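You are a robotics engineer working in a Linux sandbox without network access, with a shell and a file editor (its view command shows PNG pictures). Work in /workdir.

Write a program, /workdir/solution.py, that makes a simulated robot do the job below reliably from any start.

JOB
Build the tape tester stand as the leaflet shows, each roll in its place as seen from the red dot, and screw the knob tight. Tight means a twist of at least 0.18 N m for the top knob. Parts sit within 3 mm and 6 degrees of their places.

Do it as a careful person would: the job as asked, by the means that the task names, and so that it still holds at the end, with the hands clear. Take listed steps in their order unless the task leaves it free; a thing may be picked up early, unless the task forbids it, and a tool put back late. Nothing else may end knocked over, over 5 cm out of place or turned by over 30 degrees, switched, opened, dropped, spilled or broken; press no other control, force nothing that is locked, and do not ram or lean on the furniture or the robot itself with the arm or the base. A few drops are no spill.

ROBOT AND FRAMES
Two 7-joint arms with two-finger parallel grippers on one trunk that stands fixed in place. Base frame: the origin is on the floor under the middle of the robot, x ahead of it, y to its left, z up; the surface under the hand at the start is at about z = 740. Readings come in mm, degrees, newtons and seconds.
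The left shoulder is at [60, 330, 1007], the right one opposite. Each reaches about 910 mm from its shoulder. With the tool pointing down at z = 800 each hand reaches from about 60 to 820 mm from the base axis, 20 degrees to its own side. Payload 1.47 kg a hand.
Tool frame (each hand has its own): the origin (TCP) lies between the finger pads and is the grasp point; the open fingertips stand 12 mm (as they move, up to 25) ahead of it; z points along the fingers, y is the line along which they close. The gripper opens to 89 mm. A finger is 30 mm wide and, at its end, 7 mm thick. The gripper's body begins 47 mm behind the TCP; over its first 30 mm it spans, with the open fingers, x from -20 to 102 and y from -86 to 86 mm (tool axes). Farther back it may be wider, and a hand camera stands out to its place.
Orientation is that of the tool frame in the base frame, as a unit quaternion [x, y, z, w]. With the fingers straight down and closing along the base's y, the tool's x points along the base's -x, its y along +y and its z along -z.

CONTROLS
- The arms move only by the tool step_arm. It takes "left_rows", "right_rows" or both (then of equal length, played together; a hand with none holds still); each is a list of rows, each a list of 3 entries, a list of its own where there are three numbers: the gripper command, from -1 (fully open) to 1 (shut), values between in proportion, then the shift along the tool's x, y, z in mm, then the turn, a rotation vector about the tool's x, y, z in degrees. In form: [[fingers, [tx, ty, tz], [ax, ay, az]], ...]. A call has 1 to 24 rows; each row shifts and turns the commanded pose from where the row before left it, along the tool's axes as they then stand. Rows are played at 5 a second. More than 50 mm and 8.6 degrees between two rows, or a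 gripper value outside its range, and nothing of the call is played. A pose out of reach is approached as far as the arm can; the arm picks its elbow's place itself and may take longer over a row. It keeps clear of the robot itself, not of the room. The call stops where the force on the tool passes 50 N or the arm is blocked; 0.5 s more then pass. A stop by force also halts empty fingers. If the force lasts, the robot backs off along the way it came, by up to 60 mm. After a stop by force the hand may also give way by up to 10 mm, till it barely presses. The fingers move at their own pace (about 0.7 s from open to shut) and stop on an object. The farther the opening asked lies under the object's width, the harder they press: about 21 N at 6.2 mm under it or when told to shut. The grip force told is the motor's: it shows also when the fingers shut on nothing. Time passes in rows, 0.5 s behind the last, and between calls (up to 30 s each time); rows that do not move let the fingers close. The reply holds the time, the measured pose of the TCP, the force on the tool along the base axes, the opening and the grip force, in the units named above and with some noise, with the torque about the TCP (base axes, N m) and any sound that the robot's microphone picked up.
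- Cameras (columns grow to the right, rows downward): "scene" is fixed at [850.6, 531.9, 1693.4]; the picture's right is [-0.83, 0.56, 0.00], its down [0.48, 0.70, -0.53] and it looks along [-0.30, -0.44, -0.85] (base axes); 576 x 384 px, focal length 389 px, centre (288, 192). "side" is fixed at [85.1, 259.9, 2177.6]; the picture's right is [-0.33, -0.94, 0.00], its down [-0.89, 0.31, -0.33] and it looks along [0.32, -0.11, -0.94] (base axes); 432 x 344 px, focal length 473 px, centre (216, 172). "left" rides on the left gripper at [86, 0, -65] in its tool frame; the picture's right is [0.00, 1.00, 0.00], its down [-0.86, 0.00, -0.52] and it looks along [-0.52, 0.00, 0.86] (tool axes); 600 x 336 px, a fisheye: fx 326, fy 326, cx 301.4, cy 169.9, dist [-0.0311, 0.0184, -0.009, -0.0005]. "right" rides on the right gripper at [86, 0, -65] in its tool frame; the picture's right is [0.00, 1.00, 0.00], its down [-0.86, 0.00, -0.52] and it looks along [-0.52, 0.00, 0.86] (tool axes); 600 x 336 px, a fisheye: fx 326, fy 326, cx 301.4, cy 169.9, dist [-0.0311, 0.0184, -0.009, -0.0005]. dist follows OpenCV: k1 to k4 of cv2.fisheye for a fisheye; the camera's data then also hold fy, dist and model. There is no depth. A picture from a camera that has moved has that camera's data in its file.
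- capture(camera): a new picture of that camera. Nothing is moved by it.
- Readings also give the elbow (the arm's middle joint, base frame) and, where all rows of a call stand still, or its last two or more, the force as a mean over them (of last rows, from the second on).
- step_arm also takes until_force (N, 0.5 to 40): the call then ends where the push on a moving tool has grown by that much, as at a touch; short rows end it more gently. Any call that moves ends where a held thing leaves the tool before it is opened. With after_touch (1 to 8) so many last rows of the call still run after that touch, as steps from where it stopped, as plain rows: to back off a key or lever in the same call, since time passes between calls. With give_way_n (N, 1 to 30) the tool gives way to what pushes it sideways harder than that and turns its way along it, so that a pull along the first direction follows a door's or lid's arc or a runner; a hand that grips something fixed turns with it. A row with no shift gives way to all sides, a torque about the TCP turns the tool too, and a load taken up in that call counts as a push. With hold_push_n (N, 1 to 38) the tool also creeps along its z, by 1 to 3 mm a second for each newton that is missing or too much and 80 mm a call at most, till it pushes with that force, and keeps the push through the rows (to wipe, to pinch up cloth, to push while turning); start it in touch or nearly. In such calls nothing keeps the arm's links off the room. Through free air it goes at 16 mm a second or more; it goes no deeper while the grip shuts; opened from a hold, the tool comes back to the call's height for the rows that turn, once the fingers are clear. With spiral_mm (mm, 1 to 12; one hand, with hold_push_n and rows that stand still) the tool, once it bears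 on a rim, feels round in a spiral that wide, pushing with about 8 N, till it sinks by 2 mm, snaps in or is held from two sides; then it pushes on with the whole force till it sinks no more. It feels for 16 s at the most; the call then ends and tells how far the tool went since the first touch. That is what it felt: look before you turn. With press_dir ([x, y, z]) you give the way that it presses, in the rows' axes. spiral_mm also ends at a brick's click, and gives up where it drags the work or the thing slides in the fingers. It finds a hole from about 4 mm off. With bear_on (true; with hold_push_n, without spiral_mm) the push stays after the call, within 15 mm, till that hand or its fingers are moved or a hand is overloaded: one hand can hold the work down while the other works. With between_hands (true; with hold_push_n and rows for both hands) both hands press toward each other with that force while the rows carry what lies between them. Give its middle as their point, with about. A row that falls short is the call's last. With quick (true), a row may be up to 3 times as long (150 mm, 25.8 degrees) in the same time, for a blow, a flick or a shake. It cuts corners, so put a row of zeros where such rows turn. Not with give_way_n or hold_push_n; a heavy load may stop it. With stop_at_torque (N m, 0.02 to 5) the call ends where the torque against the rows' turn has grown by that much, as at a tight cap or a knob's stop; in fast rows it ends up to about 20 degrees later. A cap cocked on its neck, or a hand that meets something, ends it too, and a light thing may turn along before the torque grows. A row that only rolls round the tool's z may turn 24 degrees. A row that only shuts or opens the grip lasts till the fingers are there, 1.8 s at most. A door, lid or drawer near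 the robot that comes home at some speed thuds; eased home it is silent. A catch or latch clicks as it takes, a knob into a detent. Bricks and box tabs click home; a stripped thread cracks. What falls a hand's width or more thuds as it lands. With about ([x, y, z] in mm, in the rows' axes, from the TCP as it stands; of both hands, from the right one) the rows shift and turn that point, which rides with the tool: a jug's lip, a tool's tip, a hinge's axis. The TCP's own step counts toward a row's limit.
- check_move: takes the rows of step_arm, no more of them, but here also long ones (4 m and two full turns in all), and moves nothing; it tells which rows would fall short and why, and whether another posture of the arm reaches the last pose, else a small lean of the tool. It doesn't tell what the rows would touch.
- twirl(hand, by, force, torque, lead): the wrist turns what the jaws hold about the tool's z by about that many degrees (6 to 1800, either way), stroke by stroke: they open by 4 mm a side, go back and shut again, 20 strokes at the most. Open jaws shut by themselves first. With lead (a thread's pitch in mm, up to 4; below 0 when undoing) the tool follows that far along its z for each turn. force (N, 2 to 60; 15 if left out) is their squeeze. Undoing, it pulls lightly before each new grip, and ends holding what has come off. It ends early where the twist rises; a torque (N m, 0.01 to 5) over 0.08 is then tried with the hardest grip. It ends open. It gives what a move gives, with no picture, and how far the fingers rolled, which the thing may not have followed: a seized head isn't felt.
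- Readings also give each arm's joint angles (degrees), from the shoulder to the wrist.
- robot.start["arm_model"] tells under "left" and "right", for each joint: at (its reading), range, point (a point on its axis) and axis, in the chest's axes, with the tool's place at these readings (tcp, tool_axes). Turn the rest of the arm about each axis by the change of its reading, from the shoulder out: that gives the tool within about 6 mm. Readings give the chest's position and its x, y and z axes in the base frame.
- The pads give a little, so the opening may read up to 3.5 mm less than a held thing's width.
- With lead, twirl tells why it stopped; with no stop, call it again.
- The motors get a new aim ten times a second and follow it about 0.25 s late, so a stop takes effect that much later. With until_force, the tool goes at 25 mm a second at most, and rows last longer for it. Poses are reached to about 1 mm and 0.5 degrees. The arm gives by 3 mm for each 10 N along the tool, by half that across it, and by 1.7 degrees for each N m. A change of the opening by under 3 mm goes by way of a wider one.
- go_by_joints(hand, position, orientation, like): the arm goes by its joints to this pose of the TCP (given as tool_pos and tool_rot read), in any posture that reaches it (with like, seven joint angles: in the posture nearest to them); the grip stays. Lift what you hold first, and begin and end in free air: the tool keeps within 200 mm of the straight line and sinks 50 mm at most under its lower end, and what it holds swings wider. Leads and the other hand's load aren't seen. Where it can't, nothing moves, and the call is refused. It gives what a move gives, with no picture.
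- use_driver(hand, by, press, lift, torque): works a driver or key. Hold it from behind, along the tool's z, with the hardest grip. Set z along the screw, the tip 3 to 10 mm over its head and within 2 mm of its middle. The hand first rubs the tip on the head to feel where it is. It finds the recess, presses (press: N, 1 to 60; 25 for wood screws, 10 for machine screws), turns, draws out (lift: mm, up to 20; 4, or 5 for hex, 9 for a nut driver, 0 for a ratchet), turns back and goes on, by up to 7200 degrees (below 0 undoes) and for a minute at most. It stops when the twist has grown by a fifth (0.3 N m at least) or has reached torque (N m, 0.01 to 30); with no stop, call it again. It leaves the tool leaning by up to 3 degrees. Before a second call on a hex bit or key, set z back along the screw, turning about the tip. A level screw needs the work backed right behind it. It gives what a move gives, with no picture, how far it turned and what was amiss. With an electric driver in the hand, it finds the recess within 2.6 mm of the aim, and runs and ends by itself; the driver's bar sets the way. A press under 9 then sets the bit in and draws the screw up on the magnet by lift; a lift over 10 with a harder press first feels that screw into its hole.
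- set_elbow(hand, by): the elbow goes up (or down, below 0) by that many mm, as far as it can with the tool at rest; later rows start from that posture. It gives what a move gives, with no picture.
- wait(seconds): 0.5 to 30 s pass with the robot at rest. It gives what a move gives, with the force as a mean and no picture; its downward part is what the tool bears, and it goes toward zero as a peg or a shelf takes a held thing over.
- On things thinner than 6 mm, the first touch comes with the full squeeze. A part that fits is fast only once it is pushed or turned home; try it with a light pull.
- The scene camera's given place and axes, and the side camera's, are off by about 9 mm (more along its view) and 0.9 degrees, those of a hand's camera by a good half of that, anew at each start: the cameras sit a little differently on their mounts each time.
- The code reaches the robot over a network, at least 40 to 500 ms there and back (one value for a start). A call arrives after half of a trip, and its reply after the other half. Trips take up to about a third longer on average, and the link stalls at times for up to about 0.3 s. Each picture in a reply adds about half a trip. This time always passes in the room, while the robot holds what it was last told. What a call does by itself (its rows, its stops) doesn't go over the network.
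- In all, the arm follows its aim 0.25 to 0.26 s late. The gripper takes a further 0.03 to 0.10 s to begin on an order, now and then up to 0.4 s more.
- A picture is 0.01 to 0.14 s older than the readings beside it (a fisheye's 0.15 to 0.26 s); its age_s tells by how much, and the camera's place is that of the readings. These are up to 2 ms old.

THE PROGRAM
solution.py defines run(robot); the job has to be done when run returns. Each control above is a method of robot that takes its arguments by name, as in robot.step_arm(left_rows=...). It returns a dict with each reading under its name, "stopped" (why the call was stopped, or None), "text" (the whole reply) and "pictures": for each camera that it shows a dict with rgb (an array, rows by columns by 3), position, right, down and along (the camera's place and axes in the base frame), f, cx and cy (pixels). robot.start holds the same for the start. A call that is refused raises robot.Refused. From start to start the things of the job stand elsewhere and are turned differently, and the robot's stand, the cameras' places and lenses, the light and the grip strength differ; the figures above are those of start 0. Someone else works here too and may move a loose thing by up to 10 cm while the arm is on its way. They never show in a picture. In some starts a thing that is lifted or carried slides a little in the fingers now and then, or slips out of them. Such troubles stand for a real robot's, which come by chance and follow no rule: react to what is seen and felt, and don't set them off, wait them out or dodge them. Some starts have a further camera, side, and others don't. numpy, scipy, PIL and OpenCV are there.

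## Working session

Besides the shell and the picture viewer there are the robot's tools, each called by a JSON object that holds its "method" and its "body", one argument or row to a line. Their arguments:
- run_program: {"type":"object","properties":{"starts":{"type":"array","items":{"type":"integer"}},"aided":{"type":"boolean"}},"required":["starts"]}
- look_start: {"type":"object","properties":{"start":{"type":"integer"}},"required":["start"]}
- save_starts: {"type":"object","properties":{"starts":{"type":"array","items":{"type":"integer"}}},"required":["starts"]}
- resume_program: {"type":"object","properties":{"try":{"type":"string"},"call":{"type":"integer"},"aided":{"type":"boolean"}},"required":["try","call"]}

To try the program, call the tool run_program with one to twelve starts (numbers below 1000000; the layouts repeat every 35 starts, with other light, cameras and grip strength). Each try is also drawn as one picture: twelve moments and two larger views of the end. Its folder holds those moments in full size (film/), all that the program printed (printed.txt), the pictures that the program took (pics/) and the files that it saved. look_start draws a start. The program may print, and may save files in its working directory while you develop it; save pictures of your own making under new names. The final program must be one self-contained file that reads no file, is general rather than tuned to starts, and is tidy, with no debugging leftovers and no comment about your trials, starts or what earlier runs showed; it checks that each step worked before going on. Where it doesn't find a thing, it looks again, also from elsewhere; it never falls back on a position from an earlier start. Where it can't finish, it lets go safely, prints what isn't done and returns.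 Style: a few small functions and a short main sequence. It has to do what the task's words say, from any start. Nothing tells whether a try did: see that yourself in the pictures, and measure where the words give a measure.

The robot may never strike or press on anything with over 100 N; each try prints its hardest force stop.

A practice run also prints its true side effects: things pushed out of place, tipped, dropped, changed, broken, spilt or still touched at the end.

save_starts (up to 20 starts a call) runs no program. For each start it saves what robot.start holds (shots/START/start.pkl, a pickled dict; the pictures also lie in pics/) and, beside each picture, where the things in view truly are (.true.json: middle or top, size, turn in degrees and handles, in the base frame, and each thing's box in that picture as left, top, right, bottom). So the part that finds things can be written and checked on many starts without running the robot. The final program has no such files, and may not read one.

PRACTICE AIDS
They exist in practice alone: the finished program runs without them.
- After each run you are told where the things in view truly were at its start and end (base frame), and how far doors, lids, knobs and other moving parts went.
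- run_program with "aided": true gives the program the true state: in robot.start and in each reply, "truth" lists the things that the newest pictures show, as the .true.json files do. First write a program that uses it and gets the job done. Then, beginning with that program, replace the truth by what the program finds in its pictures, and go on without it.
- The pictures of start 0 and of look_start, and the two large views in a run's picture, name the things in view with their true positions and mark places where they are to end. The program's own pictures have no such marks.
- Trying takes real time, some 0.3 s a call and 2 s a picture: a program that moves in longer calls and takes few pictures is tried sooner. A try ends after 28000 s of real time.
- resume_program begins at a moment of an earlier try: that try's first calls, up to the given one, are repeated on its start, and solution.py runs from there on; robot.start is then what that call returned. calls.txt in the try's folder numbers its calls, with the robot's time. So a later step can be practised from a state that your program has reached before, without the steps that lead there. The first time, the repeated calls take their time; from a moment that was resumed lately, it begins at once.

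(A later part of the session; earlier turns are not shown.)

```bash
cd /workdir && cat src/10_head.py src/20_see.py src/30_fit.py
```

```text
"""Build the tape tester stand: pegs, rolls, shelf, pegs, rolls, knob.

Lengths are in mm and angles in degrees, in the base frame. A hand's pose is
[x, y, z, yaw, lean]: the TCP, the direction of the hand's camera side, and how
far the fingers point toward that side. The fingers always close level.
"""
from collections import defaultdict
from contextlib import suppress
from dataclasses import dataclass, field, replace
from functools import partial
from itertools import product

import cv2
import numpy as np
from scipy.ndimage import gaussian_filter1d
from scipy.optimize import least_squares, linear_sum_assignment
from scipy.spatial.transform import Rotation

TABLE = 740.0
UP = np.array([0.0, 0.0, 1.0])
SIGN = {"left": 1, "right": -1}


class Trouble(Exception):
    """A step did not work out."""


class Refusal(Trouble):
    """The robot refused a call, and nothing moved."""


class Slip(Trouble):
    """A part has left the fingers."""


# ---------------------------------------------------------------- geometry

def wrap(angle):
    return (angle + 180.0) % 360.0 - 180.0


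def heading(angle):
    a = np.radians(angle)
    return np.stack([np.cos(a), np.sin(a), np.zeros_like(a)], -1)


def bearing(v):
    return np.degrees(np.arctan2(v[..., 1], v[..., 0]))


def norm(v):
    return np.linalg.norm(v, axis=-1)


def unit(v):
    return v / (norm(v)[..., None] + 1e-9)


def dot(a, b):
    return (a * b).sum(-1)


def apart(points, start, end):
    """How far the points are from the line between start and end, as seen from above."""
    x, y, dx, dy = (p[..., k] - start[..., k] for p in (points, end) for k in (0, 1))
    share = np.clip((x * dx + y * dy) / (dx * dx + dy * dy + 1e-9), 0, 1)
    return np.sqrt((x - share * dx) ** 2 + (y - share * dy) ** 2)


def circle(centre, radius, count):
    return centre + radius * heading(np.arange(count) * 360.0 / count)


def tool_axes(pose):
    """The tool's x, y and z as the columns of a matrix, for one pose or many."""
    side, lean = heading(pose[..., 3]), np.radians(pose[..., 4:5])
    x = side * np.cos(lean) + UP * np.sin(lean)
    z = side * np.sin(lean) - UP * np.cos(lean)
    return np.stack([x, np.cross(z, x), z], -1)


def shoulder(side):
    return np.array([60.0, 330.0 * SIGN[side], 1007.0])


def turn_of(side, pose):
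    """The hand's yaw as counted from the direction of the arm."""
    return wrap(pose[..., 3] - bearing(pose[..., :3] - shoulder(side)))


def posture(side, pose):
    """Joint angles with the elbow straight up, and whether they are comfortable."""
    upper, fore = 297.7, 351.2
    axes = tool_axes(pose)
    x, z = axes[..., 0], axes[..., 2]
    flange = pose[..., :3] - 247.0 * z - shoulder(side)
    forearm = unit(flange * [1, 1, 0])
    stretched = (abs(turn_of(side, pose)) < 33) & (pose[..., 4] > 40) & (norm(flange) > 480)
    for _ in range(8):
        offset = np.where(stretched[..., None], flange, forearm)
        offset = unit(offset - dot(offset, z)[..., None] * z)
        wrist = flange - 76.0 * offset
        span, out = norm(wrist), norm(wrist[..., :2])
        rise = np.arctan2(wrist[..., 2], out)
        bend = [np.arccos(np.clip((a * a + span ** 2 - b * b) / (2 * a * span), -1, 1))
                for a, b in ((upper, fore), (fore, upper))]
        pitch = rise - bend[1] - np.radians(12.75)
        level = unit(wrist * [1, 1, 0])
        forearm = level * np.cos(pitch)[..., None] + UP * np.sin(pitch)[..., None]
    across, hinge = np.cross(UP, level), np.cross(offset, z)
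    j2 = 79.84 - np.degrees(rise + bend[0])
    j5 = np.degrees(np.arctan2(dot(hinge, np.cross(across, forearm)), dot(hinge, across)))
    j6 = np.degrees(np.arctan2(dot(forearm, offset), dot(forearm, z)))
    j7 = np.degrees(np.arctan2(dot(np.cross(x, offset), z), dot(x, offset)))
    s = SIGN[side]
    joints = np.stack([-s * bearing(wrist), j2, 0 * j2, 90 - j2 - np.degrees(pitch), s * j5, j6, s * j7], -1)
    elbow_y = upper * np.cos(rise + bend[0]) * level[..., 1]
    off_wall = (side == "left") | (elbow_y > np.minimum(-55, wrist[..., 1]))
    off_other_arm = norm(flange[..., :2] + 2 * s * np.array([0, 330])) > 215
    in_range = (span < 640) & (out > 190) & (stretched | (abs(j5) < 80) & (j6 > 22)) & (abs(j7) < 166)
    return joints, off_wall & off_other_arm & in_range


# ------------------------------------------------------------------ seeing

class View:
    """A hand camera's picture, with the camera's true mount and the table made neutral."""

    def __init__(self, picture, tcp, mount, grey):
        self.picture, self.tcp = picture, tcp
        self.set_mount(mount)
        self.rgb = (picture["rgb"] / grey).astype(np.float32)
        self.hue, self.saturation, value = cv2.split(cv2.cvtColor(self.rgb, cv2.COLOR_RGB2HSV))
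        self.wood = self.tint(27, 62, 0.1) & (self.rgb[..., 0] - self.rgb[..., 2] > 0.22)
        fingers = (value < 0.45) & (self.saturation < 0.35) & (np.arange(len(value))[:, None] > 205)
        self.clear = 1 - cv2.morphologyEx(fingers.astype(np.float32), cv2.MORPH_OPEN, np.ones((7, 7)))

    def set_mount(self, mount):
        """The mount is the lens's offset from the TCP and its small turn, both in the stated axes."""
        axes = stated_axes(self.picture)
        self.eye = self.tcp + mount[:3] @ axes
        self.axes = Rotation.from_rotvec(mount[3:], degrees=True).as_matrix().T @ axes

    def project(self, points):
        q = (points - self.eye) @ self.axes.T
        r = norm(q[..., :2]) + 1e-9
        angle = np.minimum(np.arctan2(r, q[..., 2]), 1.3)
        bent = angle * np.polyval([*self.picture["dist"][::-1], 1], angle * angle)
        return q[..., :2] * (self.picture["f"] * bent / r)[..., None] + [self.picture["cx"], self.picture["cy"]]

    def read(self, image, pixels):
        pixels = pixels.astype(np.float32)
        return cv2.remap(image.astype(np.float32), pixels, None, cv2.INTER_LINEAR, borderValue=0)

    def hide(self, points):
        """Mark what lies behind a thing with these corners as out of sight."""
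        cv2.fillConvexPoly(self.clear, cv2.convexHull(self.project(points).astype(np.int32)), 0)

    def tint(self, low, high, saturation):
        return (self.hue > low) & (self.hue < high) & (self.saturation > saturation)


def stated_axes(picture):
    return np.array([picture[k] for k in ("right", "down", "along")])


def table_grey(picture):
    rgb = picture["rgb"].reshape(-1, 3).astype(float)
    return np.median(rgb[(rgb.min(1) > 60) & (rgb[:, 2] > 0.8 * rgb.max(1))], 0)


CELL = 1.5
KNOB_TINT = (120, 175, 0.12)


def grid(low, high, height):
    x, y = np.meshgrid(np.arange(low[0], high[0], CELL), np.arange(low[1], high[1], CELL), indexing="ij")
    return np.stack([x, y, np.full_like(x, height)], -1).astype(np.float32)


def ring_mean(image, inner, outer):
    steps = np.arange(-int(outer / CELL) - 1, int(outer / CELL) + 2) * CELL
    r = np.hypot(steps[:, None], steps)
    kernel = np.clip((r - inner) / CELL + 0.5, 0, 1) * np.clip((outer - r) / CELL + 0.5, 0, 1)
    return cv2.filter2D(image, -1, kernel / kernel.sum())


def signs_of_things(view, cells):
    """Per kind of thing: how much each table cell looks like its middle, and whether it is in sight."""
    low, middle, high = (view.project(cells + h * UP) for h in (6, 21, 36))
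    wood = view.read(view.wood, middle)
    brown = [view.read(view.tint(10, 28, 0.25), level) for level in (low, middle, high)]
    green = view.read(view.tint(*KNOB_TINT), middle)
    colour = np.log(view.read(view.rgb, middle) + 0.12)
    core, tape, bore, around = (ring_mean(colour, *r) for r in ((13.7, 15.5), (17, 20), (0, 11), (26, 32)))
    blotchy = np.sqrt(abs(ring_mean(colour ** 2, 17, 20) - tape ** 2).sum(2))
    white = core.min(2) - np.maximum(tape.min(2), ring_mean(colour, 10, 12.5).min(2))
    paper = cv2.blur(np.log(view.read(view.rgb.min(2), low) + 0.12), (3, 3))
    clear = view.read(view.clear, middle)
    small, large = ring_mean(clear, 0, 24), ring_mean(clear, 55, 85)
    return {
        "foot": (ring_mean(wood, 64, 75) - ring_mean(wood, 82, 92), large),
        "shelf": (ring_mean(wood, 55, 65) - ring_mean(wood, 71, 77), large),
        "peg": (np.minimum(ring_mean(brown[0], 0, 8), ring_mean(brown[2], 0, 8)) - ring_mean(brown[1], 26, 32), small),
        "knob": (ring_mean(green, 0, 14) - ring_mean(green, 24, 30), small),
        "roll": (2 * np.minimum(norm(tape - bore), norm(tape - around)) - 2 * blotchy + 2 * np.maximum(white, 0), small),
        "tray": (view.read(view.wood, low), small),
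        "edge": (np.clip(cv2.filter2D(paper, -1, np.c_[[-1.0, 0, 0, 0, 0, 0, 1]]) / 0.3, 0, 1), small),
    }


def likeness(views, cells):
    """Blend the signs from all views, the steep ones counting most."""
    total, weights = defaultdict(float), defaultdict(lambda: 1e-3)
    for view in views:
        steep = unit(view.eye - cells)[..., 2] ** 6
        for kind, (score, seen) in signs_of_things(view, cells).items():
            weight = steep * np.clip(seen * 10 - 9, 0, 1)
            total[kind] += weight * score
            weights[kind] += weight
    return {kind: total[kind] / weights[kind] for kind in total}


def peaks(cells, score, least, apart):
    score, found = score.copy(), []
    while score.max() > least:
        found.append(cells.reshape(-1, 3)[score.argmax()].astype(float))
        score[norm(cells - found[-1]) < apart] = 0
    return found


def find_leaflet(cells, edge):
    """The middle of the leaflet's lower edge, and the way that it leans."""
    best = (0, None, None)
    for yaw in np.arange(-15.0, 15.1, 1.0):
        half = 210 * heading(yaw + 90)[1::-1] / CELL
        kernel = cv2.line(np.zeros((81, 285)), *(np.round([142, 40] + s * half).astype(int) for s in (1, -1)), 1)
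        match = cv2.filter2D(edge, -1, kernel / kernel.sum(), borderType=cv2.BORDER_CONSTANT) * (cells[..., 0] > 500)
        if match.max() > best[0]:
            best = match.max(), cells.reshape(-1, 3)[match.argmax()].astype(float), yaw
    return best


def find_trays(cells, wood):
    """The four corners of each tray."""
    solid = cv2.morphologyEx((wood > 0.5).astype(np.uint8), cv2.MORPH_OPEN, np.ones((11, 11)))
    patches = [p for p in cv2.findContours(solid, cv2.RETR_EXTERNAL, cv2.CHAIN_APPROX_SIMPLE)[0]
               if cv2.contourArea(p) * CELL ** 2 > 9000 and max(cv2.minAreaRect(p)[1]) * CELL < 400]
    return [cells[0, 0, :2] + CELL * cv2.boxPoints(cv2.minAreaRect(p))[:, ::-1] for p in patches]


# --------------------------------------------------------------- measuring
# A thing's place is [x, y, z, tilt about x, tilt about y, yaw] of the middle of its
# base. Its outline has a row for each edge point: the point, the outward direction,
# the colour that grows outward (none: any change), the range of viewing slopes
# (outward over upward) from which it shows, and the direction of the edge.

ANY, DARK, PALE = (0, 0, 0), (0.2, 0.4, 0.4), (-0.3, -0.35, -0.35)
WOOD, BROWN, RED, GREEN = (-0.7, 0, 0.7), (-0.6, 0.7, 0.5), (-0.7, 0.7, 0), (0.9, -1.15, 0.25)
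WHOLE, NEAR, FAR = (-np.inf, np.inf), (0.08, np.inf), (-np.inf, 0)


def edge(points, out, along, colour, slopes=WHOLE):
    return np.c_[points, out, np.tile([*colour, *slopes], (len(out), 1)), along]


def loop(height, radius, colour, slopes=WHOLE, centre=0.0):
    out = circle(0.0, 1.0, int(10 + 1.6 * radius))
    return edge(centre + height * UP + radius * out, out, np.cross(UP, out), colour, slopes)


def square(height, width, colour):
    out = np.repeat(circle(0.0, 1.0, 4), 6, 0)
    along = np.tile(np.linspace(-0.35, 0.35, 6), 4)[:, None] * np.cross(UP, out)
    return edge(height * UP + width * (out / 2 + along), out, np.cross(UP, out), colour)


def slot(tier, index):
    """The middle of a hole's mouth, in the frame of the foot (tier 0) or the shelf (tier 1)."""
    rho, height = ((50.8, 24.0), (43.75, 15.0))[tier]
    return rho * heading(45.0 + 90.0 * index) + height * UP


def peg_outline(centre=0.0):
    return np.vstack([loop(36.5, 12.7, BROWN, FAR, centre), loop(38, 11.1, PALE, NEAR, centre)])


RIMS = loop(24, 77.9, WOOD), loop(15, 69.1, WOOD)
RED_DOT = loop(24, 7, RED, WHOLE, 64 * heading(0.0))
THREAD = loop(0, 3, DARK)
BOSS = np.vstack([loop(51, 14.6, ANY), square(51, 12.7, DARK)])


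def deck_outline(tier, pegs=()):
    """The foot or the shelf, with the pegs that are on it."""
    edges = [RIMS[tier], (RED_DOT, BOSS)[tier]]
    for index in range(4):
        mouth = slot(tier, index)
        edges.append(peg_outline(mouth - 10 * UP) if index in pegs else loop(0, 13.4, DARK, WHOLE, mouth))
    return np.vstack(edges)


OUTLINES = {
    "foot": deck_outline(0),
    "shelf": deck_outline(1),
    "peg": peg_outline(),
    "roll": np.vstack([loop(20.2, 13.8, DARK), loop(20.2, 16.2, PALE), loop(20.2, 21.55, ANY), loop(0, 21.5, ANY, NEAR)]),
    "knob": np.vstack([loop(26.1, 12, ANY), loop(20, 15.8, ANY, (-0.6, 0)), loop(9.5, 15.5, ANY, (0.08, 0.6))]),
}


def attitude(place):
    tilt = Rotation.from_rotvec(place[..., 3:6] * [1, 1, 0], degrees=True)
    return (tilt * Rotation.from_rotvec(place[..., 5:6] * UP, degrees=True)).as_matrix()


def placed(points, place):
    return points @ np.swapaxes(attitude(place), -1, -2) + place[..., None, :3]


def in_sight(view, outline, place):
    """The outline's rows that face the camera inside the picture, and their normals there."""
    points, out = placed(outline[:, :3], place), outline[:, 3:6] @ attitude(place).T
    pixels = view.project(points)
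    tangent = view.project(points + outline[:, 11:] @ attitude(place).T) - pixels
    normals = unit(tangent[:, ::-1] * [1, -1])
    normals *= np.sign(dot(normals, view.project(points + out) - pixels))[:, None]
    slope = dot(out, view.eye - points) / ((view.eye - points) @ attitude(place)[:, 2])
    shown = (outline[:, 9] < slope) & (slope < outline[:, 10])
    shown &= ((pixels > 4) & (pixels < np.array(view.rgb.shape[1::-1]) - 5)).all(1)
    return outline[shown], normals[shown]


def contrast(change, outline):
    colour = outline[:, 6:9]
    return np.where(colour.any(1), dot(change, colour), 0.6 * norm(change))


def edges_near(view, outline, place, reach):
    """Look along the outline's normals for edges. Gives the distance to them as a function of the place."""
    outline, normals = in_sight(view, outline, place)
    pixels = view.project(placed(outline[:, :3], place))
    steps = np.arange(-reach - 2, reach + 2.01, 0.25)
    rgb = view.read(view.rgb, pixels + steps[:, None, None] * normals)
    slope = contrast(4 * gaussian_filter1d(rgb, 2.5, axis=0, order=1), outline)[7:-7]
    best, each = slope[1:-1].argmax(0) + 1, np.arange(len(pixels))
    before, peak, after = (slope[best + k, each] for k in (-1, 0, 1))
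    found = (peak >= np.maximum(before, after)) & (peak > 0.008 + 0.02 * rgb.mean((0, 2)))
    shift = steps[7 + best] + 0.125 * (before - after) / np.minimum(before - 2 * peak + after, -1e-9)
    points, normals, edges = outline[found, :3], normals[found], (pixels + shift[:, None] * normals)[found]
    return lambda at: dot(view.project(placed(points, at)) - edges, normals), len(outline)


def sharpness(view, outline, normals, points, width):
    """The mean contrast across the outline, for each set of its points."""
    pixels = view.project(points)
    outer, inner = (np.log(view.read(view.rgb, pixels + s * width * normals) + 0.12) for s in (1, -1))
    return np.clip(contrast(outer - inner, outline), -0.1, 0.35).mean(1)


def rough_fit(view, outline, guess, freedom):
    """Try many places round the guess and keep the one with the most contrast along the outline."""
    outline, normals = in_sight(view, outline, guess)
    random, best = np.random.default_rng(0), guess
    for scale, width in ((1.0, 3.0), (0.4, 2.0), (0.15, 1.5)):
        places = best + scale * random.normal(size=(600, len(freedom))) @ freedom
        best = places[sharpness(view, outline, normals, placed(outline[:, :3], places), width).argmax()]
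    return best


def fit(view, outline, guess, freedom):
    """The place that matches the picture, and the share of the outline that it finds there.

    Each row of freedom is a way in which the place may be off, by about that much."""
    if len(in_sight(view, outline, guess)[0]) < 12:
        return guess, 0.0
    place = rough_fit(view, outline, guess, freedom)
    amounts = np.linalg.lstsq(freedom.T, place - guess, rcond=None)[0]
    slack = np.clip(230 / norm(view.eye - guess[:3]), 1, 1.6)
    for reach in (3.0, 2.0, 1.5):
        if len(in_sight(view, outline, place)[0]) < 12:
            return guess, 0.0
        distance, count = edges_near(view, outline, place, reach * slack)
        amounts = least_squares(lambda u: np.r_[np.arcsinh(distance(guess + u @ freedom) / (0.4 * slack)), u], amounts,
                                loss="soft_l1").x
        place = guess + amounts @ freedom
    return place, (abs(distance(place)) < 0.9 * slack).sum() / count


def freedom(sideways, up=0.0, tilt=0.0, yaw=0.0):
    spread = np.array([sideways, sideways, up, tilt, tilt, yaw])
    return np.diag(spread)[spread > 0]


def dot_side(views, places):
    """The direction of the red dot from the foot's middle."""
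    redness = 0.0
    for view, place in zip(views, places):
        rgb = view.read(view.rgb, view.project(circle(place[:3] + 24 * UP, 64.0, 180)[None]))[0]
        redness += np.log((rgb[:, 0] + 0.1) / (rgb[:, 1] + 0.1))
    return 2.0 * gaussian_filter1d(redness, 2, mode="wrap").argmax()


def hole_phase(view, centre):
    """The shelf's yaw, from the four dark holes."""
    light = view.read(view.rgb[..., 0], view.project(circle(centre + 15 * UP, 43.75, 180)[None]))[0]
    return -np.degrees(np.angle(np.fft.rfft(light)[4])) / 4


def solve_mount(views, places, mount):
    """The camera's mount and the foot's place that agree best with all the views."""
    distances = [edges_near(view, OUTLINES["foot"], place, 1.5)[0] for view, place in zip(views, places)]

    def misfit(unknown):
        for view in views:
            view.set_mount(unknown[:6])
        place = np.array([*unknown[6:8], TABLE, 0, 0, unknown[8]])
        return np.concatenate([distance(place) for distance in distances] + [(unknown[:6] - mount) / [20, 20, 20, 2, 2, 2]])

    start = least_squares(misfit, np.r_[mount, places[0][[0, 1, 5]]]).x
    best = least_squares(misfit, start, loss="cauchy", f_scale=0.3)
    return best.x[:6], np.array([*best.x[6:8], TABLE, 0, 0, best.x[8]]), np.median(abs(misfit(best.x)))
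```

```bash
cd /workdir && cat src/40_world.py
```

```text
# --------------------------------------------------------------- the table

@dataclass(frozen=True)
class Kind:
    width: float      # where the fingers take it
    profile: tuple    # radius and height along its side
    tips: tuple       # heights of the fingertips over its base, the best first
    travel: float     # how far it goes down from the first touch to its seat
    rests: tuple = ()  # tilts at which it may come to rest after a fall

    @property
    def height(self):
        return self.profile[-1][1]

    @property
    def radius(self):
        return max(self.profile)[0]

    def body(self):
        return np.vstack([circle(height * UP, radius, 48) for radius, height in self.profile])


KINDS = {"peg": Kind(26, ((11.5, 0), (12.9, 1.5), (12.9, 36.5), (11.5, 38)), (16,), 10, (90,)),
         "knob": Kind(31, ((10, 0), (10.5, 3), (15.7, 9.5), (16, 20), (12, 26)), (7, 13), 10, (61, 90, 123, 180)),
         "roll": Kind(43, ((21.5, 0), (21.5, 20)), (5, 10, 14), 28),
         "shelf": Kind(29, ((69, 0), (69, 15), (15, 51)), (26,), 61)}
# Hue and saturation of the tapes, and each tier's rolls anticlockwise from the red dot.
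TAPES = {"red": (3, 0.56), "orange": (29, 0.6), "yellow": (48, 0.57), "green": (102, 0.36),
         "teal": (181, 0.42), "blue": (224, 0.43), "purple": (275, 0.42), "pink": (342, 0.24)}
TIERS = (("yellow", "green", "blue", "red"), ("orange", "teal", "purple", "pink"))
SHELF_SEAT, STUD_TOP = 94.0, 155.0
COCKED = 45.0  # the tilt of a peg that has fallen with one end into a hole


@dataclass(eq=False)
class Part:
    kind: str
    place: np.ndarray
    name: str
    views: list = ()  # those in which it was found after a fall

    def tilt(self):
        return norm(self.place[3:5])

    def along(self, share):
        """A point on its axis, from the base (0) to the top (1)."""
        return placed(share * KINDS[self.kind].height * UP[None], self.place)[0]

    def body(self):
        return placed(KINDS[self.kind].body(), self.place)

    def spot(self):
        """The point of the floor under its middle."""
        return np.r_[self.along(0.5)[:2], self.body()[:, 2].min()]

    def on_stand(self):
        return self.spot()[2] > TABLE + 9

    def openings(self, yaw):
        """The fingers' opening on the way to it, and shut on it."""
        width = np.ptp(self.body() @ heading(yaw + 90)) if self.tilt() else KINDS[self.kind].width
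        return width + (7 if self.tilt() or self.on_stand() else 18), width

    def blocks(self):
        if self.kind == "shelf":
            return [column(self.place, 69, 15), column(self.place, 15, 51)]
        radius = KINDS[self.kind].radius - 3 * bool(self.tilt())
        return [wall(self.along(0.25), self.along(0.75), radius, self.body()[:, 2].max())]


def resting(kind, spot, tilt, way):
    """The place of a part that lies over the spot, with its top tilted toward that way."""
    place = np.r_[0, 0, 0, tilt * heading(way + 90.0)[:2], way]
    return place + np.r_[spot - Part(kind, place, kind).spot(), 0, 0, 0]


@dataclass
class Stand:
    """What is built so far. The decks are the places of the foot and, later, the shelf."""
    decks: list
    pegs: tuple = field(default_factory=lambda: ([], []))
    rolls: tuple = field(default_factory=lambda: ([], []))
    knob: Part = None

    @property
    def tier(self):
        return len(self.decks) - 1

    def outline(self):
        return deck_outline(self.tier, self.pegs[self.tier])

    def move_to(self, place):
        self.decks = [np.r_[place[:2], deck[2:]] for deck in self.decks[:-1]] + [place]

    def mouths(self, tier):
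        return placed(np.array([slot(tier, index) for index in range(4)]), self.decks[tier])

    def seat(self, kind, index):
        """The place where a part belongs."""
        deck = self.decks[-1]
        if kind in ("shelf", "knob"):
            return deck + [0, 0, SHELF_SEAT if kind == "shelf" else KINDS["shelf"].height, 0, 0, 0]
        mouth = self.mouths(self.tier)[index]
        return np.r_[mouth - (10 * UP if kind == "peg" else 0), 0, 0, 0]

    def blocks(self):
        foot = self.decks[0]
        rows = [column(foot, r, h) for r, h in ((78, 24), (13, SHELF_SEAT), (9, 141), (5, STUD_TOP))]
        rows += [row for shelf in self.decks[1:] for row in Part("shelf", shelf, "shelf").blocks()]
        rows += self.knob.blocks() if self.knob else []
        for tier in range(len(self.decks)):
            mouths = self.mouths(tier)
            rows += [column(mouths[index], 13, 28) for index in self.pegs[tier]]
            rows += [column(mouths[index], 21.5, 20) for index in self.rolls[tier]]
        return rows


def column(base, radius, height):
    return wall(base, base, radius, base[2] + height)


def wall(start, end, radius, top):
    """Everything under top and within radius of a line on the table is blocked."""
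    return [*start[:2], *end[:2], radius, top]


@dataclass
class World:
    stand: Stand
    todo: list                   # the steps that are left, each a part's name and its slot
    loose: list = field(default_factory=list)
    trays: list = field(default_factory=list)
    leaflet: np.ndarray = None
    back: float = 0.0            # the way in which the leaflet leans
    right_limit: float = -460.0  # the hands keep to the left of this; parts seen farther out widen it

    @property
    def wanted(self):
        return [name for name, _ in self.todo]

    def behind_leaflet(self, points):
        return dot((points - self.leaflet) * [1, 1, 0], heading(self.back))

    def tray_depth(self, point):
        """How far inside a tray the point lies; below 0 if outside."""
        return max([cv2.pointPolygonTest(tray.astype(np.float32), point[:2].tolist(), True) for tray in self.trays],
                   default=-1000)

    def floor(self, point):
        """The point on which a part comes to rest there."""
        if norm((point - self.stand.decks[-1][:3])[:2]) > 78:
            return np.r_[point[:2], TABLE + 4 * (self.tray_depth(point) > 0)]
        return np.r_[point[:2], self.stand.mouths(self.stand.tier)[0, 2]]

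    def blocks(self, without=None):
        back, left = heading(self.back), heading(self.back + 90)
        rows = self.stand.blocks()
        rows += [row for part in self.loose if part is not without for row in part.blocks()]
        rows += [wall(tray[k - 1], tray[k], 6, TABLE + 11) for tray in self.trays for k in range(4)]
        rows += [wall(self.leaflet + d * back - 205 * left, self.leaflet + d * back + 205 * left, 8, TABLE + 1.8 * d + 12)
                 for d in range(5, 160, 10)]
        rows.append(wall(self.leaflet + 285 * back - 900 * left, self.leaflet + 285 * back + 900 * left, 100, 3000))
        rows.append(wall((0, self.right_limit - 100), (1200, self.right_limit - 100), 100, 3000))
        return np.array(rows)


def best_views(views, point):
    """The views that show the point, the steepest first."""
    def merit(view):
        rim = view.project(circle(point + 20 * UP, 25.0, 12)[None])
        return view.read(view.clear, rim).min() + unit(view.eye - point)[2]
    return sorted(views, key=merit, reverse=True)


def contour(view, kind, place):
    """The silhouette of a peg or the knob in this view, and the rim of a knob's end that faces the camera."""
    body, eye = KINDS[kind].body(), (view.eye - place[:3]) @ attitude(place)
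    hull = cv2.convexHull(view.project(placed(body, place)).astype(np.float32), returnPoints=False)[:, 0]
    corners = body[np.r_[hull, hull[0]]]
    length = np.r_[0, np.cumsum(norm(np.diff(corners, axis=0)))]
    points = np.stack([np.interp(np.linspace(0, length[-1], 57)[1:], length, c) for c in corners.T], -1)
    along = unit(np.roll(points, 1, 0) - np.roll(points, -1, 0))
    out = unit(np.cross(along, eye - points))
    rows = [edge(points, out * np.sign(dot(out, points - body.mean(0)))[:, None], along, BROWN if kind == "peg" else GREEN)]
    for end, facing in ((0, -1), (-1, 1)):
        radius, height = KINDS[kind].profile[end]
        if kind == "knob" and facing * unit(eye - height * UP)[2] > 0.3:
            rim = loop(height, radius, ANY)
            rows += [rim[rim[:, 3:6] @ unit(eye * [1, 1, 0]) > 0.3]] + [THREAD] * (end == 0)
    return np.vstack(rows)


def measure(view, part, whole=False):
    """The part as the view shows it near where it is thought to be, and the share of its outline that is seen.

    An upright part is measured by its top, unless its whole silhouette is asked for."""
    spot, tilt, way = part.spot(), part.tilt(), part.place[5]
    free = freedom(3, up=1.0 * part.on_stand(), yaw=3 * (part.kind == "shelf"))
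    if tilt:
        turns = [(0, 7), (1.5, 0)] if tilt > COCKED + 5 else [(0, 7)]
        free = np.vstack([free] + [resting(part.kind, spot, tilt + more, way + further) - part.place for more, further in turns])
    outline = contour(view, part.kind, part.place) if tilt or whole else OUTLINES[part.kind]
    place, share = fit(view, outline, part.place, free)
    return replace(part, place=place), share


def scan(views, outlines, guess, span):
    """The place, level with the guess, that gives the most contrast along its outline in each view, and that contrast."""
    shown = [(view, *in_sight(view, outline, guess)) for view, outline in zip(views, outlines)]
    shown = [entry for entry in shown if len(entry[1]) >= 12]
    for step, count, width in ((3.0, span // 3, 5.0), (1.0, 2, 2.0), (0.35, 2, 1.2)):
        steps = step * np.arange(-count, count + 1)
        shifts = np.stack(np.meshgrid(steps, steps, [0.0]), -1).reshape(-1, 1, 3)
        score = np.zeros(len(shifts))
        for view, outline, normals in shown:
            score += sharpness(view, outline, normals, placed(outline[:, :3], guess) + shifts, width) / len(views)
        guess = guess + np.r_[shifts[score.argmax(), 0], 0, 0, 0]
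    return guess, score.max()


def rests(world, part):
    """The places in which a peg or the knob may lie near its spot, each with how far off it may be."""
    stand, spot, ways = world.stand, world.floor(part.spot()), np.arange(0.0, 360.0, 12.0)
    places = [(resting(part.kind, spot, *rest), 15) for rest in [(0, 0), *product(KINDS[part.kind].rests, ways)]]
    for mouth in np.delete(stand.mouths(stand.tier), stand.pegs[stand.tier], 0):
        if part.kind == "peg" and norm(mouth - spot) < 28:
            places.append((resting("peg", mouth - 10 * UP, 0, 0), 0))
            places += [(resting("peg", mouth - 10 * UP + 7.2 * heading(way), COCKED, way), 0) for way in ways]
    return places


def identify(world, views, part):
    """Find from all these views how a peg or the knob lies, and measure it in the first.

    Gives the part, the share of its outline that is seen, and the contrast along its silhouette."""
    scans = [scan(views, [contour(view, part.kind, place) for view in views], place, span) for place, span in rests(world, part)]
    found = []
    for tipped, whole, odds in ((False, False, 1.25), (False, True, 1.25), (True, True, 1.0)):
        place, score = max((pair for pair in scans if pair[0][3:5].any() == tipped), key=lambda pair: pair[1])
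        seen, share = measure(views[0], replace(part, place=place), whole)
        found.append((odds * share * score ** 2, seen, share, score))
    return max(found, key=lambda entry: entry[0])[1:]


def name_rolls(views, rolls, names):
    """Give each roll the wanted colour that it is most like."""
    def chroma(hue, saturation):
        return saturation * heading(float(hue))

    seen = []
    for roll in rolls:
        view = best_views(views, roll.place[:3])[0]
        tape = np.median(view.read(view.rgb, view.project(circle(roll.place[:3] + 20 * UP, 19.0, 24)[None])), 1)
        seen.append(chroma(*cv2.cvtColor(tape[None], cv2.COLOR_RGB2HSV)[0, 0, :2]))
    cost = norm(np.reshape(seen, (-1, 1, 3)) - np.reshape([chroma(*TAPES[name]) for name in names], (-1, 3))) ** 2
    pairs = zip(*linear_sum_assignment(cost))
    return [Part("roll", rolls[i].place, names[j]) for i, j in pairs if cost[i, j] < 0.3 ** 2]


def find_parts(world, views, cells, like):
    """Fill in the trays and the upright parts that are still wanted. Gives what may be parts but doesn't fit."""
    behind, beside = world.behind_leaflet(cells), dot(cells - world.leaflet, heading(world.back + 90))
    free = (behind < 150) & ((behind < -8) | (abs(beside) > 218)) & (norm(cells - world.stand.decks[0][:3]) > 86)
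    shelves = peaks(cells, like["shelf"] * free, 0.65, 100)[:"shelf" in world.wanted]
    for centre in shelves:
        free &= norm(cells - centre) > 76
    world.trays = find_trays(cells, like["tray"] * free)
    world.loose, suspects = [], []
    for kind, least in (("shelf", 0), ("roll", 0.2), ("peg", 0.4), ("knob", 0.35)):
        found = []
        for centre in shelves if kind == "shelf" else peaks(cells, like[kind] * free, least, 24)[:14]:
            view = best_views(views, centre)[0]
            guess = Part(kind, np.r_[world.floor(centre), 0, 0, hole_phase(view, centre)], kind)
            part, share = measure(view, guess)
            if share > 0.55:
                found.append(part)
                free &= norm((cells - part.place[:3])[..., :2]) > KINDS[kind].radius + 10
            elif KINDS[kind].rests:
                suspects.append(replace(guess, views=best_views(views, centre)[:3]))
        colours = [name for name in world.wanted if name in TAPES]
        world.loose += name_rolls(views, found, colours) if kind == "roll" else found[:world.wanted.count(kind)]
    world.right_limit = min([world.right_limit] + [part.place[1] - 120 for part in world.loose])
    return suspects


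def suspects_on(stand, views):
    """What looks like a peg or the knob on top of the stand, where none belongs."""
    deck, mouths = stand.decks[-1], stand.mouths(stand.tier)
    cells = grid(deck[:2] - 120, deck[:2] + 120, mouths[0, 2] - 4)
    like, free = likeness(views, cells), norm((cells - deck[:3])[..., :2]) < 75
    for index in stand.pegs[stand.tier]:
        free &= norm(cells - mouths[index]) > 22
    return [Part(kind, np.r_[centre, 0, 0, 0], kind, best_views(views, centre)[:3]) for kind in ("peg", "knob")
            for centre in peaks(cells, like[kind] * free, 0.35, 24)]


def knob_on_stud(stand, views):
    """The knob, if two views or more show it on the stud."""
    place = stand.seat("knob", 0) + [0, 0, 4, 0, 0, 0]
    inside = circle(place[:3] + 18 * UP, 6.0, 12)[None]
    shown = [view.read(view.tint(*KNOB_TINT), view.project(inside)).mean() > 0.5 for view in views]
    return Part("knob", place, "knob") if sum(shown) >= 2 else None


def find_fallen(world, suspects):
    """Take the likeliest suspects for the parts that are still missing."""
    def missing(part):
        return [other.name for other in world.loose].count(part.name) < world.wanted.count(part.name)

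    seated = [world.stand.seat("peg", index)[:3] for index in world.stand.pegs[world.stand.tier]]
    found = [identify(world, part.views, part) for part in suspects if missing(part)]
    for part, _, score in sorted(found, key=lambda entry: -entry[2]):
        taken = seated + [other.spot() for other in world.loose]
        if score > 0.13 and missing(part) and all(norm(part.spot() - spot) > 20 for spot in taken):
            world.loose.append(part)


def find_stand(view, stand, least=0.4):
    """Measure the stand where it was, else search round there. Gives how far it has moved."""
    before, outline, rim = stand.decks[-1], stand.outline(), RIMS[stand.tier]
    place, share = fit(view, outline, before, freedom(1.5, yaw=1.5))
    if share < least:
        centre = fit(view, rim, scan([view], [rim], before, 120)[0], freedom(3))[0]
        tries = [fit(view, outline, centre + [0, 0, 0, 0, 0, turn], freedom(1.5, yaw=4)) for turn in range(-40, 41, 10)]
        place, share = max(tries, key=lambda t: t[1])
    if share < least:
        raise Trouble("the stand is not in sight")
    stand.move_to(place)
    return norm(place[:2] - before[:2]) + abs(place[5] - before[5])
```

```bash
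cd /workdir && cat src/50_plan.py src/60_hand.py
```

```text
# ---------------------------------------------------------------- planning

LEANS = (-15.0, 0.0, 12.0, 25.0, 35.0, 43.0, 50.0, 57.0)
YAWS = np.arange(0.0, 360.0, 10.0)
CRUISE, STROKE = 985.0, 300.0
PULLS = (0, 30, -30, 60, -60, 90, 120, 150, 180, 210, 240)
LENS = np.array([86.0, 0, -65])
PARKED = {"left": np.array([350.0, 600, 1100, 0, 0]), "right": np.array([380.0, -330, 1150, 0, 0])}


@dataclass
class Hold:
    """How a part sits in the hand: its base in the tool frame, the lean at which it is put down, its yaw there."""
    kind: str
    offset: np.ndarray
    lean: float
    width: float
    twist: float = 0.0

    def pose(self, base, yaw):
        """The hand's pose, or poses, with the part's base there."""
        pose = np.stack(np.broadcast_arrays(0.0, 0.0, 0.0, yaw, self.lean), -1)
        pose[..., :3] = base[:3] - tool_axes(pose) @ self.offset
        return pose

    def place(self, pose):
        return np.r_[pose[:3] + tool_axes(pose) @ self.offset, 0, 0, pose[3] + self.twist]

    def balls(self):
        rim = circle(11 * UP, KINDS[self.kind].radius - 9, 16) @ tool_axes(np.array([0, 0, 0, 0, self.lean]))
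        return np.c_[self.offset + rim, np.full(16, 11)]


def finger_length(opening):
    return np.interp(opening, [26, 45, 65, 89], [25, 23.5, 20, 12])


def planned_hold(kind, lean, tips):
    """The hold whose lowest fingertip corner is so far over the part's base."""
    x, slant, width = np.clip(-lean / 3, -11, 11), np.radians(lean), KINDS[kind].width
    rise = tips + (15 - abs(x)) * abs(np.sin(slant))
    return Hold(kind, np.array([x - rise * np.sin(slant), 0, finger_length(width) + rise * np.cos(slant)]), lean, width)


def hold_on(part, pose, tip_by):
    """The hold on a part that is taken at this pose and put down with so much more lean."""
    axes = tool_axes(pose + [0, 0, 0, 0, tip_by])
    body = (part.body() - pose[:3]) @ tool_axes(pose) @ axes.T
    base = np.r_[body.mean(0)[:2], body[:, 2].min()] if part.tilt() else part.place[:3] - pose[:3]
    return Hold(part.kind, base @ axes * [1, 0, 1], pose[4] + tip_by, part.openings(pose[3])[1], part.place[5] - pose[3])


def hand_balls(opening, shut_to):
    """Balls (x, y, z, radius) in the tool frame that fill the hand, with the fingers at two openings."""
    balls = [(-44, 0, -92, 19), (-44, 0, -110, 19), (87, 0, -77, 18), (99, 0, -84, 19), (62, 0, -108, 15),
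             (0, 0, -170, 42), (0, 0, -210, 46), (0, 0, -250, 52)]
    balls += [(x, y, -62, 17) for x in (-4, 12) for y in (-38, -13, 13, 38)]
    balls += [(x, y, z, 23) for x in (-15, 15) for y in (-32, 0, 32) for z in (-95, -132)]
    for width in (opening, shut_to):
        tip = finger_length(width)
        for s in (1, -1):
            balls += [(x, s * (width / 2 + 4), tip - 3.5, 4) for x in (-12, -6, 0, 6, 12)]
            balls += [(x, s * (width / 2 + 7), tip - z, 8) for x in (-8, 8) for z in (17, 30, 43)]
            balls += [(0, s * (width / 2 + y), tip - z, 13) for y, z in ((22, 52), (36, 72))]
    return np.array(balls, float)


def ball_centres(poses, balls):
    return poses[..., None, :3] + balls[:, :3] @ np.swapaxes(tool_axes(poses), -1, -2)


def clearance(side, poses, balls, blocks):
    """The least gap between the hand and anything else, the other hand included."""
    other = PARKED["left" if side == "right" else "right"]
    blocks = np.vstack([blocks, wall(other - 300 * np.eye(5)[0], other + 60 * np.eye(5)[0], 100, 3000)])
    points = ball_centres(poses, balls)
    gap = points[..., 2] - TABLE
    for block in blocks:
        beside, over = apart(points, block, block[2:]) - block[4], points[..., 2] - block[5]
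        gap = np.minimum(gap, np.hypot(np.maximum(beside, 0), np.maximum(over, 0)))
    return (gap - balls[:, 3]).min(-1)


def comfortable(side, pose):
    return posture(side, pose)[1] & (abs(turn_of(side, pose)) < 156)


def shifted(pose, up=0.0, ahead=0.0, left=0.0):
    moved = np.array(pose)
    moved[..., :3] += up * UP + ahead * heading(pose[..., 3]) + left * heading(pose[..., 3] + 90)
    return moved


def way_up(world, side, pose, balls):
    """The freest way to cruising height in front of the leaflet, straight up and then slanting: its bend, top and least gap."""
    inward, height = unit((shoulder(side) - pose[:3]) * [1, 1, 0]), max(CRUISE - pose[2], 0)
    pulls, bends = np.array(list(product(PULLS, (0, 4, 8)))).T
    steps = np.arange(13)[:, None]
    ways = np.tile(pose, (13, len(pulls), 1))
    ways[..., :3] += (pulls * np.maximum(steps - bends, 0) / (12 - bends))[..., None] * inward + steps[..., None] * height / 12 * UP
    possible = (world.behind_leaflet(ways[-1, :, :3]) < 0) & posture(side, ways[1 if height else -1:])[1].all(0)
    gaps = clearance(side, ways[1:], balls, world.blocks())
    best = np.argmin((np.maximum(10 - gaps, 0) ** 2).mean(0) + abs(pulls) / 4 + 1e4 * ~possible)
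    return ways[bends[best], best], ways[-1, best], gaps[:, best].min()


def tightness(world, side, grasp, part):
    """The cost of a narrow way down to the part."""
    opening = part.openings(grasp[3])[0]
    return 10 * max(6 - way_up(world, side, shifted(grasp, 45), hand_balls(opening, opening))[2], 0)


def discomfort(side, poses, balls, blocks, rise):
    """The cost of working at each of these poses, coming from rise above it."""
    gap = clearance(side, poses, balls, blocks)
    possible = (gap > 1) & comfortable(side, poses) & comfortable(side, shifted(poses, rise))
    return np.where(possible, 30 / np.maximum(gap, 1) + (turn_of(side, poses) / 90) ** 2, np.inf)


def blindness(world, poses, part):
    """The cost of having the post between the hand's camera and the part."""
    miss = apart(world.stand.decks[0], part.spot(), poses[..., :3] + tool_axes(poses) @ LENS)
    return np.where(miss < 13, np.inf, 3 * np.maximum(28 - miss, 0))


def placing_costs(side, hold, seat, yaws, blocks):
    """A part comes straight down to a seat on the stand from as high as the stud."""
    rise = TABLE + STUD_TOP + 25 - seat[2] if seat[2] > TABLE + 5 else 30
    return discomfort(side, hold.pose(seat, yaws), hand_balls(hold.width + 10, hold.width), blocks, rise)


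def plans(world, part, seat, busy):
    """Ways (cost, side, pose, change of lean) to take the part and put it straight on its seat, if one is given."""
    if part.tilt():
        return righting_plans(world, part) if seat is None else []
    kind, blocks, ways = KINDS[part.kind], world.blocks(part), []
    leans = (0.0,) if part.kind == "knob" and seat is not None else LEANS
    for side, lean, tips in product(SIGN, leans, kind.tips):
        hold = planned_hold(part.kind, lean, tips)
        poses = hold.pose(part.place, YAWS)
        if not posture(side, poses)[1].any():
            continue
        cost = discomfort(side, poses, hand_balls(*part.openings(0.0)), blocks, 45) + blindness(world, poses, part)
        if seat is not None and part.kind == "shelf":
            cost += np.tile(placing_costs(side, hold, seat, YAWS + seat[5] - part.place[5], blocks).reshape(4, 9).min(0), 4)
        elif seat is not None:
            cost += placing_costs(side, hold, seat, YAWS, blocks).min()
        cost += ((lean - 22) / 18) ** 2 + (tips - kind.tips[0]) + 2 * (side != busy)
        if cost.min() < np.inf:
            ways.append((cost.min(), side, poses[cost.argmin()], 0.0))
    return ways


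def grasps_of_tipped(part, turn):
    """Poses for taking a tipped part with the hand turned so far from its axis, and how far off its middle each is."""
    yaw, spots, flaws = part.place[5] + turn, [], []
    for off, aside in product((0, -1, 1, -2, 2), (0, -2, 2)):
        along, ahead = (0, 3 * off) if turn % 180 else (0.15 * off, 0)
        x, y, z = part.along(0.5 + along) + ahead * heading(yaw) + aside * heading(yaw + 90)
        spots.append(np.array([x, y, max(z - KINDS[part.kind].radius, part.spot()[2])]))
        flaws.append(off ** 2 + 3 * abs(aside))
    holds = [planned_hold(part.kind, lean, tips) for lean, tips in product(np.arange(-35.0, 58, 4), (4, 8))]
    return np.array([hold.pose(spot, yaw) for hold in holds for spot in spots]), np.tile(flaws, len(holds))


def righting_plans(world, part):
    """Ways to take a tipped part and stand it up by a change of lean, or else to lay it down in the open."""
    ways, tilt, blocks = [], part.tilt(), world.blocks(part)
    needed = [min(tilt, 90)] + [tilt - 180] * int(part.kind == "peg" and tilt > 80)
    for turn in (0, 90, 180, 270):
        poses, flaws = grasps_of_tipped(part, turn)
        balls, across = hand_balls(*part.openings(part.place[5] + turn)), turn % 180
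        costs = {side: discomfort(side, poses, balls, blocks, 45) + blindness(world, poses, part) + flaws for side in SIGN}
        changes = [(0.0, 40 + across / 10)]
        changes += [(share * angle * (1 - turn / 90), extra) for angle in needed for share, extra in ((1, 0), (0.8, 4))] * (not across)
        for side, (tip_by, extra) in product(SIGN, changes):
            usable = [k for k in np.argsort(costs[side]) if costs[side][k] < np.inf and -35 <= poses[k, 4] + tip_by <= 57]
            for k in usable[:40]:
                release = hold_on(part, poses[k], tip_by).pose(TABLE * UP, 0.0)
                gap = (ball_centres(release, balls)[:, 2] - TABLE - balls[:, 3]).min()
                if gap > 2:
                    ways.append((costs[side][k] + extra + 10 / gap, side, poses[k], tip_by))
    return ways


def placing_yaw(world, side, hold, seat):
    if hold.kind == "knob":
        return bearing(seat[:3] - shoulder(side)) + STROKE / 2
    yaws = seat[5] - hold.twist + np.arange(0.0, 360.0, 90.0) if hold.kind == "shelf" else YAWS
    cost = placing_costs(side, hold, seat, yaws, world.blocks())
    if cost.min() == np.inf:
        raise Trouble(f"the {hold.kind} can't be placed as it is held")
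    return yaws[cost.argmin()]


def free_spot(world, side, hold, chance):
    """The hand's pose for setting its part down on bare table, where it is easy to take up again.

    With some chance in it, a second try goes elsewhere."""
    blocks, foot = world.blocks(), world.stand.decks[0][:3]
    spots = np.stack(np.meshgrid(np.arange(360.0, 640, 20), np.arange(-360.0, 420, 20), [TABLE]), -1).reshape(-1, 3)
    room = (apart(spots[:, None], blocks, blocks[:, 2:]) - blocks[:, 4]).min(1) - KINDS[hold.kind].radius
    merit = np.minimum(room, 70) - 0.1 * norm(spots - foot) - 0.1 * abs(spots[:, 0] - 420)
    for k in np.argsort(chance * np.random.default_rng().random(len(spots)) - merit):
        if room[k] > 12 and world.tray_depth(spots[k]) < 0:
            cost = placing_costs(side, hold, spots[k], YAWS, blocks)
            if cost.min() < np.inf:
                return hold.pose(spots[k], YAWS[cost.argmin()])
    raise Trouble(f"there is no room to set the {hold.kind} down")


# ------------------------------------------------------------------ moving

class Hand:
    """One arm. Its aim is the commanded pose and its pose the measured one."""

    def __init__(self, robot, side):
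        self.robot, self.side = robot, side
        self.opening, self.hold, self.mount, self.grey = 89.0, None, None, None
        self.note(robot.start)
        self.aim = self.pose.copy()

    def note(self, reply):
        yaw, pitch, _ = Rotation.from_quat(reply[f"{self.side}_tool_rot"]).as_euler("ZYX", degrees=True)
        self.pose = np.r_[reply[f"{self.side}_tool_pos"], yaw, -pitch]
        self.width, self.squeeze = reply[f"{self.side}_width"], reply[f"{self.side}_grasp_force"]
        self.reply = reply

    def call(self, control, **arguments):
        try:
            self.note(getattr(self.robot, control)(**arguments))
        except self.robot.Refused as refusal:
            raise Refusal(f"{control} was refused: {refusal}")
        if self.reply["stopped"]:
            self.aim = self.pose.copy()
        if self.hold and abs(self.width - self.hold.width) > 12:
            lost, self.hold = self.hold, None
            self.grip(lost.width + 10)
            raise Slip(f"the {lost.kind} has left the fingers")
        return not self.reply["stopped"]

    def send(self, moves, **options):
        rows = [[1 - 2 * self.opening / 89, *np.array(move, float).tolist()] for move in moves]
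        return self.call("step_arm", **{f"{self.side}_rows": rows}, **options)

    def play(self, poses, **options):
        """Go through these poses, one a row. Tells whether the call ran to its end."""
        moves = []
        for pose in poses:
            axes = tool_axes(self.aim)
            turn = Rotation.from_matrix(axes.T @ tool_axes(pose)).as_rotvec(degrees=True)
            moves.append(((pose - self.aim)[:3] @ axes, turn))
            self.aim = np.array(pose)
        return self.send(moves, **options)

    def glide(self, goal, step=20.0, **options):
        """Go in a straight line. Tells whether the hand got there without touching anything."""
        goal = np.r_[goal[:3], self.aim[3] + wrap(goal[3] - self.aim[3]), goal[4]]
        count = int(max(norm((goal - self.aim)[:3]) / step, norm((goal - self.aim)[3:]) / 4) + 0.99)
        poses = np.linspace(self.aim, goal, count + 1)[1:]
        if not all(self.play(poses[k:k + 24], **options) for k in range(0, count, 24)):
            return False
        if norm((self.pose - goal)[:3]) > 10:
            self.aim = self.pose.copy()
            raise Trouble("the arm fell short")
        return True

    def creep(self, goal, step=8.0):
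        if not self.glide(goal, step, until_force=4):
            raise Trouble("the hand met something on its way")

    def roll(self, by, step, **options):
        """Turn about the upright fingers. Tells whether the turn ran to its end."""
        count = int(max(np.ceil(abs(by) / step), 1))
        self.aim = self.aim + [0, 0, 0, by, 0]
        return self.send([([0, 0, 0], [0, 0, -by / count])] * count, **options)

    def grip(self, opening):
        self.opening = opening
        self.play([self.aim])

    def jump(self, pose):
        if not self.call("go_by_joints", hand=self.side, position=pose[:3].tolist(), like=posture(self.side, pose)[0].tolist(),
                         orientation=Rotation.from_matrix(tool_axes(pose)).as_quat().tolist()):
            raise Trouble("the arm was stopped on its way")
        self.aim = np.array(pose)

    def hop(self, choices):
        """Jump to the first of these poses to which the arm finds a way."""
        for pose in choices:
            with suppress(Refusal):
                return self.jump(pose)

    def cruise(self, goal):
        """Cross high over the table in short hops, with the wrist turning the way that it can."""
        ends = [np.r_[pose[:3], turn_of(self.side, pose), pose[4]] for pose in (self.aim, goal)]
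        count = int(np.ceil(max(abs(ends[1] - ends[0]) / [300, 300, 300, 70, 40]) - 0.002))
        for pose in np.linspace(*ends, count + 1)[1:-1]:
            pose[3] += bearing(pose[:3] - shoulder(self.side))
            choices = np.array([[*pose[:4], min(pose[4], 30) + change] for change in (0, -10, 10, -20, 20, -30)])
            self.hop(choices[posture(self.side, choices)[1]])
        self.hop([goal] if count else [])
        if not self.glide(goal):
            raise Trouble("the arm was stopped on its way")

    def way_up(self, world, pose):
        width = self.width if self.hold else self.opening
        balls = np.vstack([hand_balls(width, width)] + ([self.hold.balls()] if self.hold else []))
        return way_up(world, self.side, pose, balls)[:2]

    def rise(self, world):
        if self.aim[2] < CRUISE - 2 and not all(map(self.glide, self.way_up(world, self.aim))):
            raise Trouble("the hand met something on its way up")

    def travel(self, world, goal):
        """Go up, across and carefully down to the goal; a goal up high may be drawn in to be within reach."""
        bend, top = self.way_up(world, goal)
        self.rise(world)
        self.cruise(top)
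        if goal[2] < CRUISE:
            self.creep(bend)
            self.creep(goal)

    def look(self):
        self.call("wait", seconds=0.5)
        picture = self.robot.capture(camera=self.side)["pictures"][self.side]
        if self.mount is None:
            self.mount = np.r_[stated_axes(picture) @ (picture["position"] - self.pose[:3]), 0, 0, 0]
            self.grey = table_grey(picture)
        return View(picture, self.pose[:3], self.mount, self.grey)


def engage(hands, world, side):
    """Park the other hand and give this one."""
    for hand in hands.values():
        if hand.side != side:
            hand.rise(world)
            hand.cruise(PARKED[hand.side])
    return hands.get(side)
```

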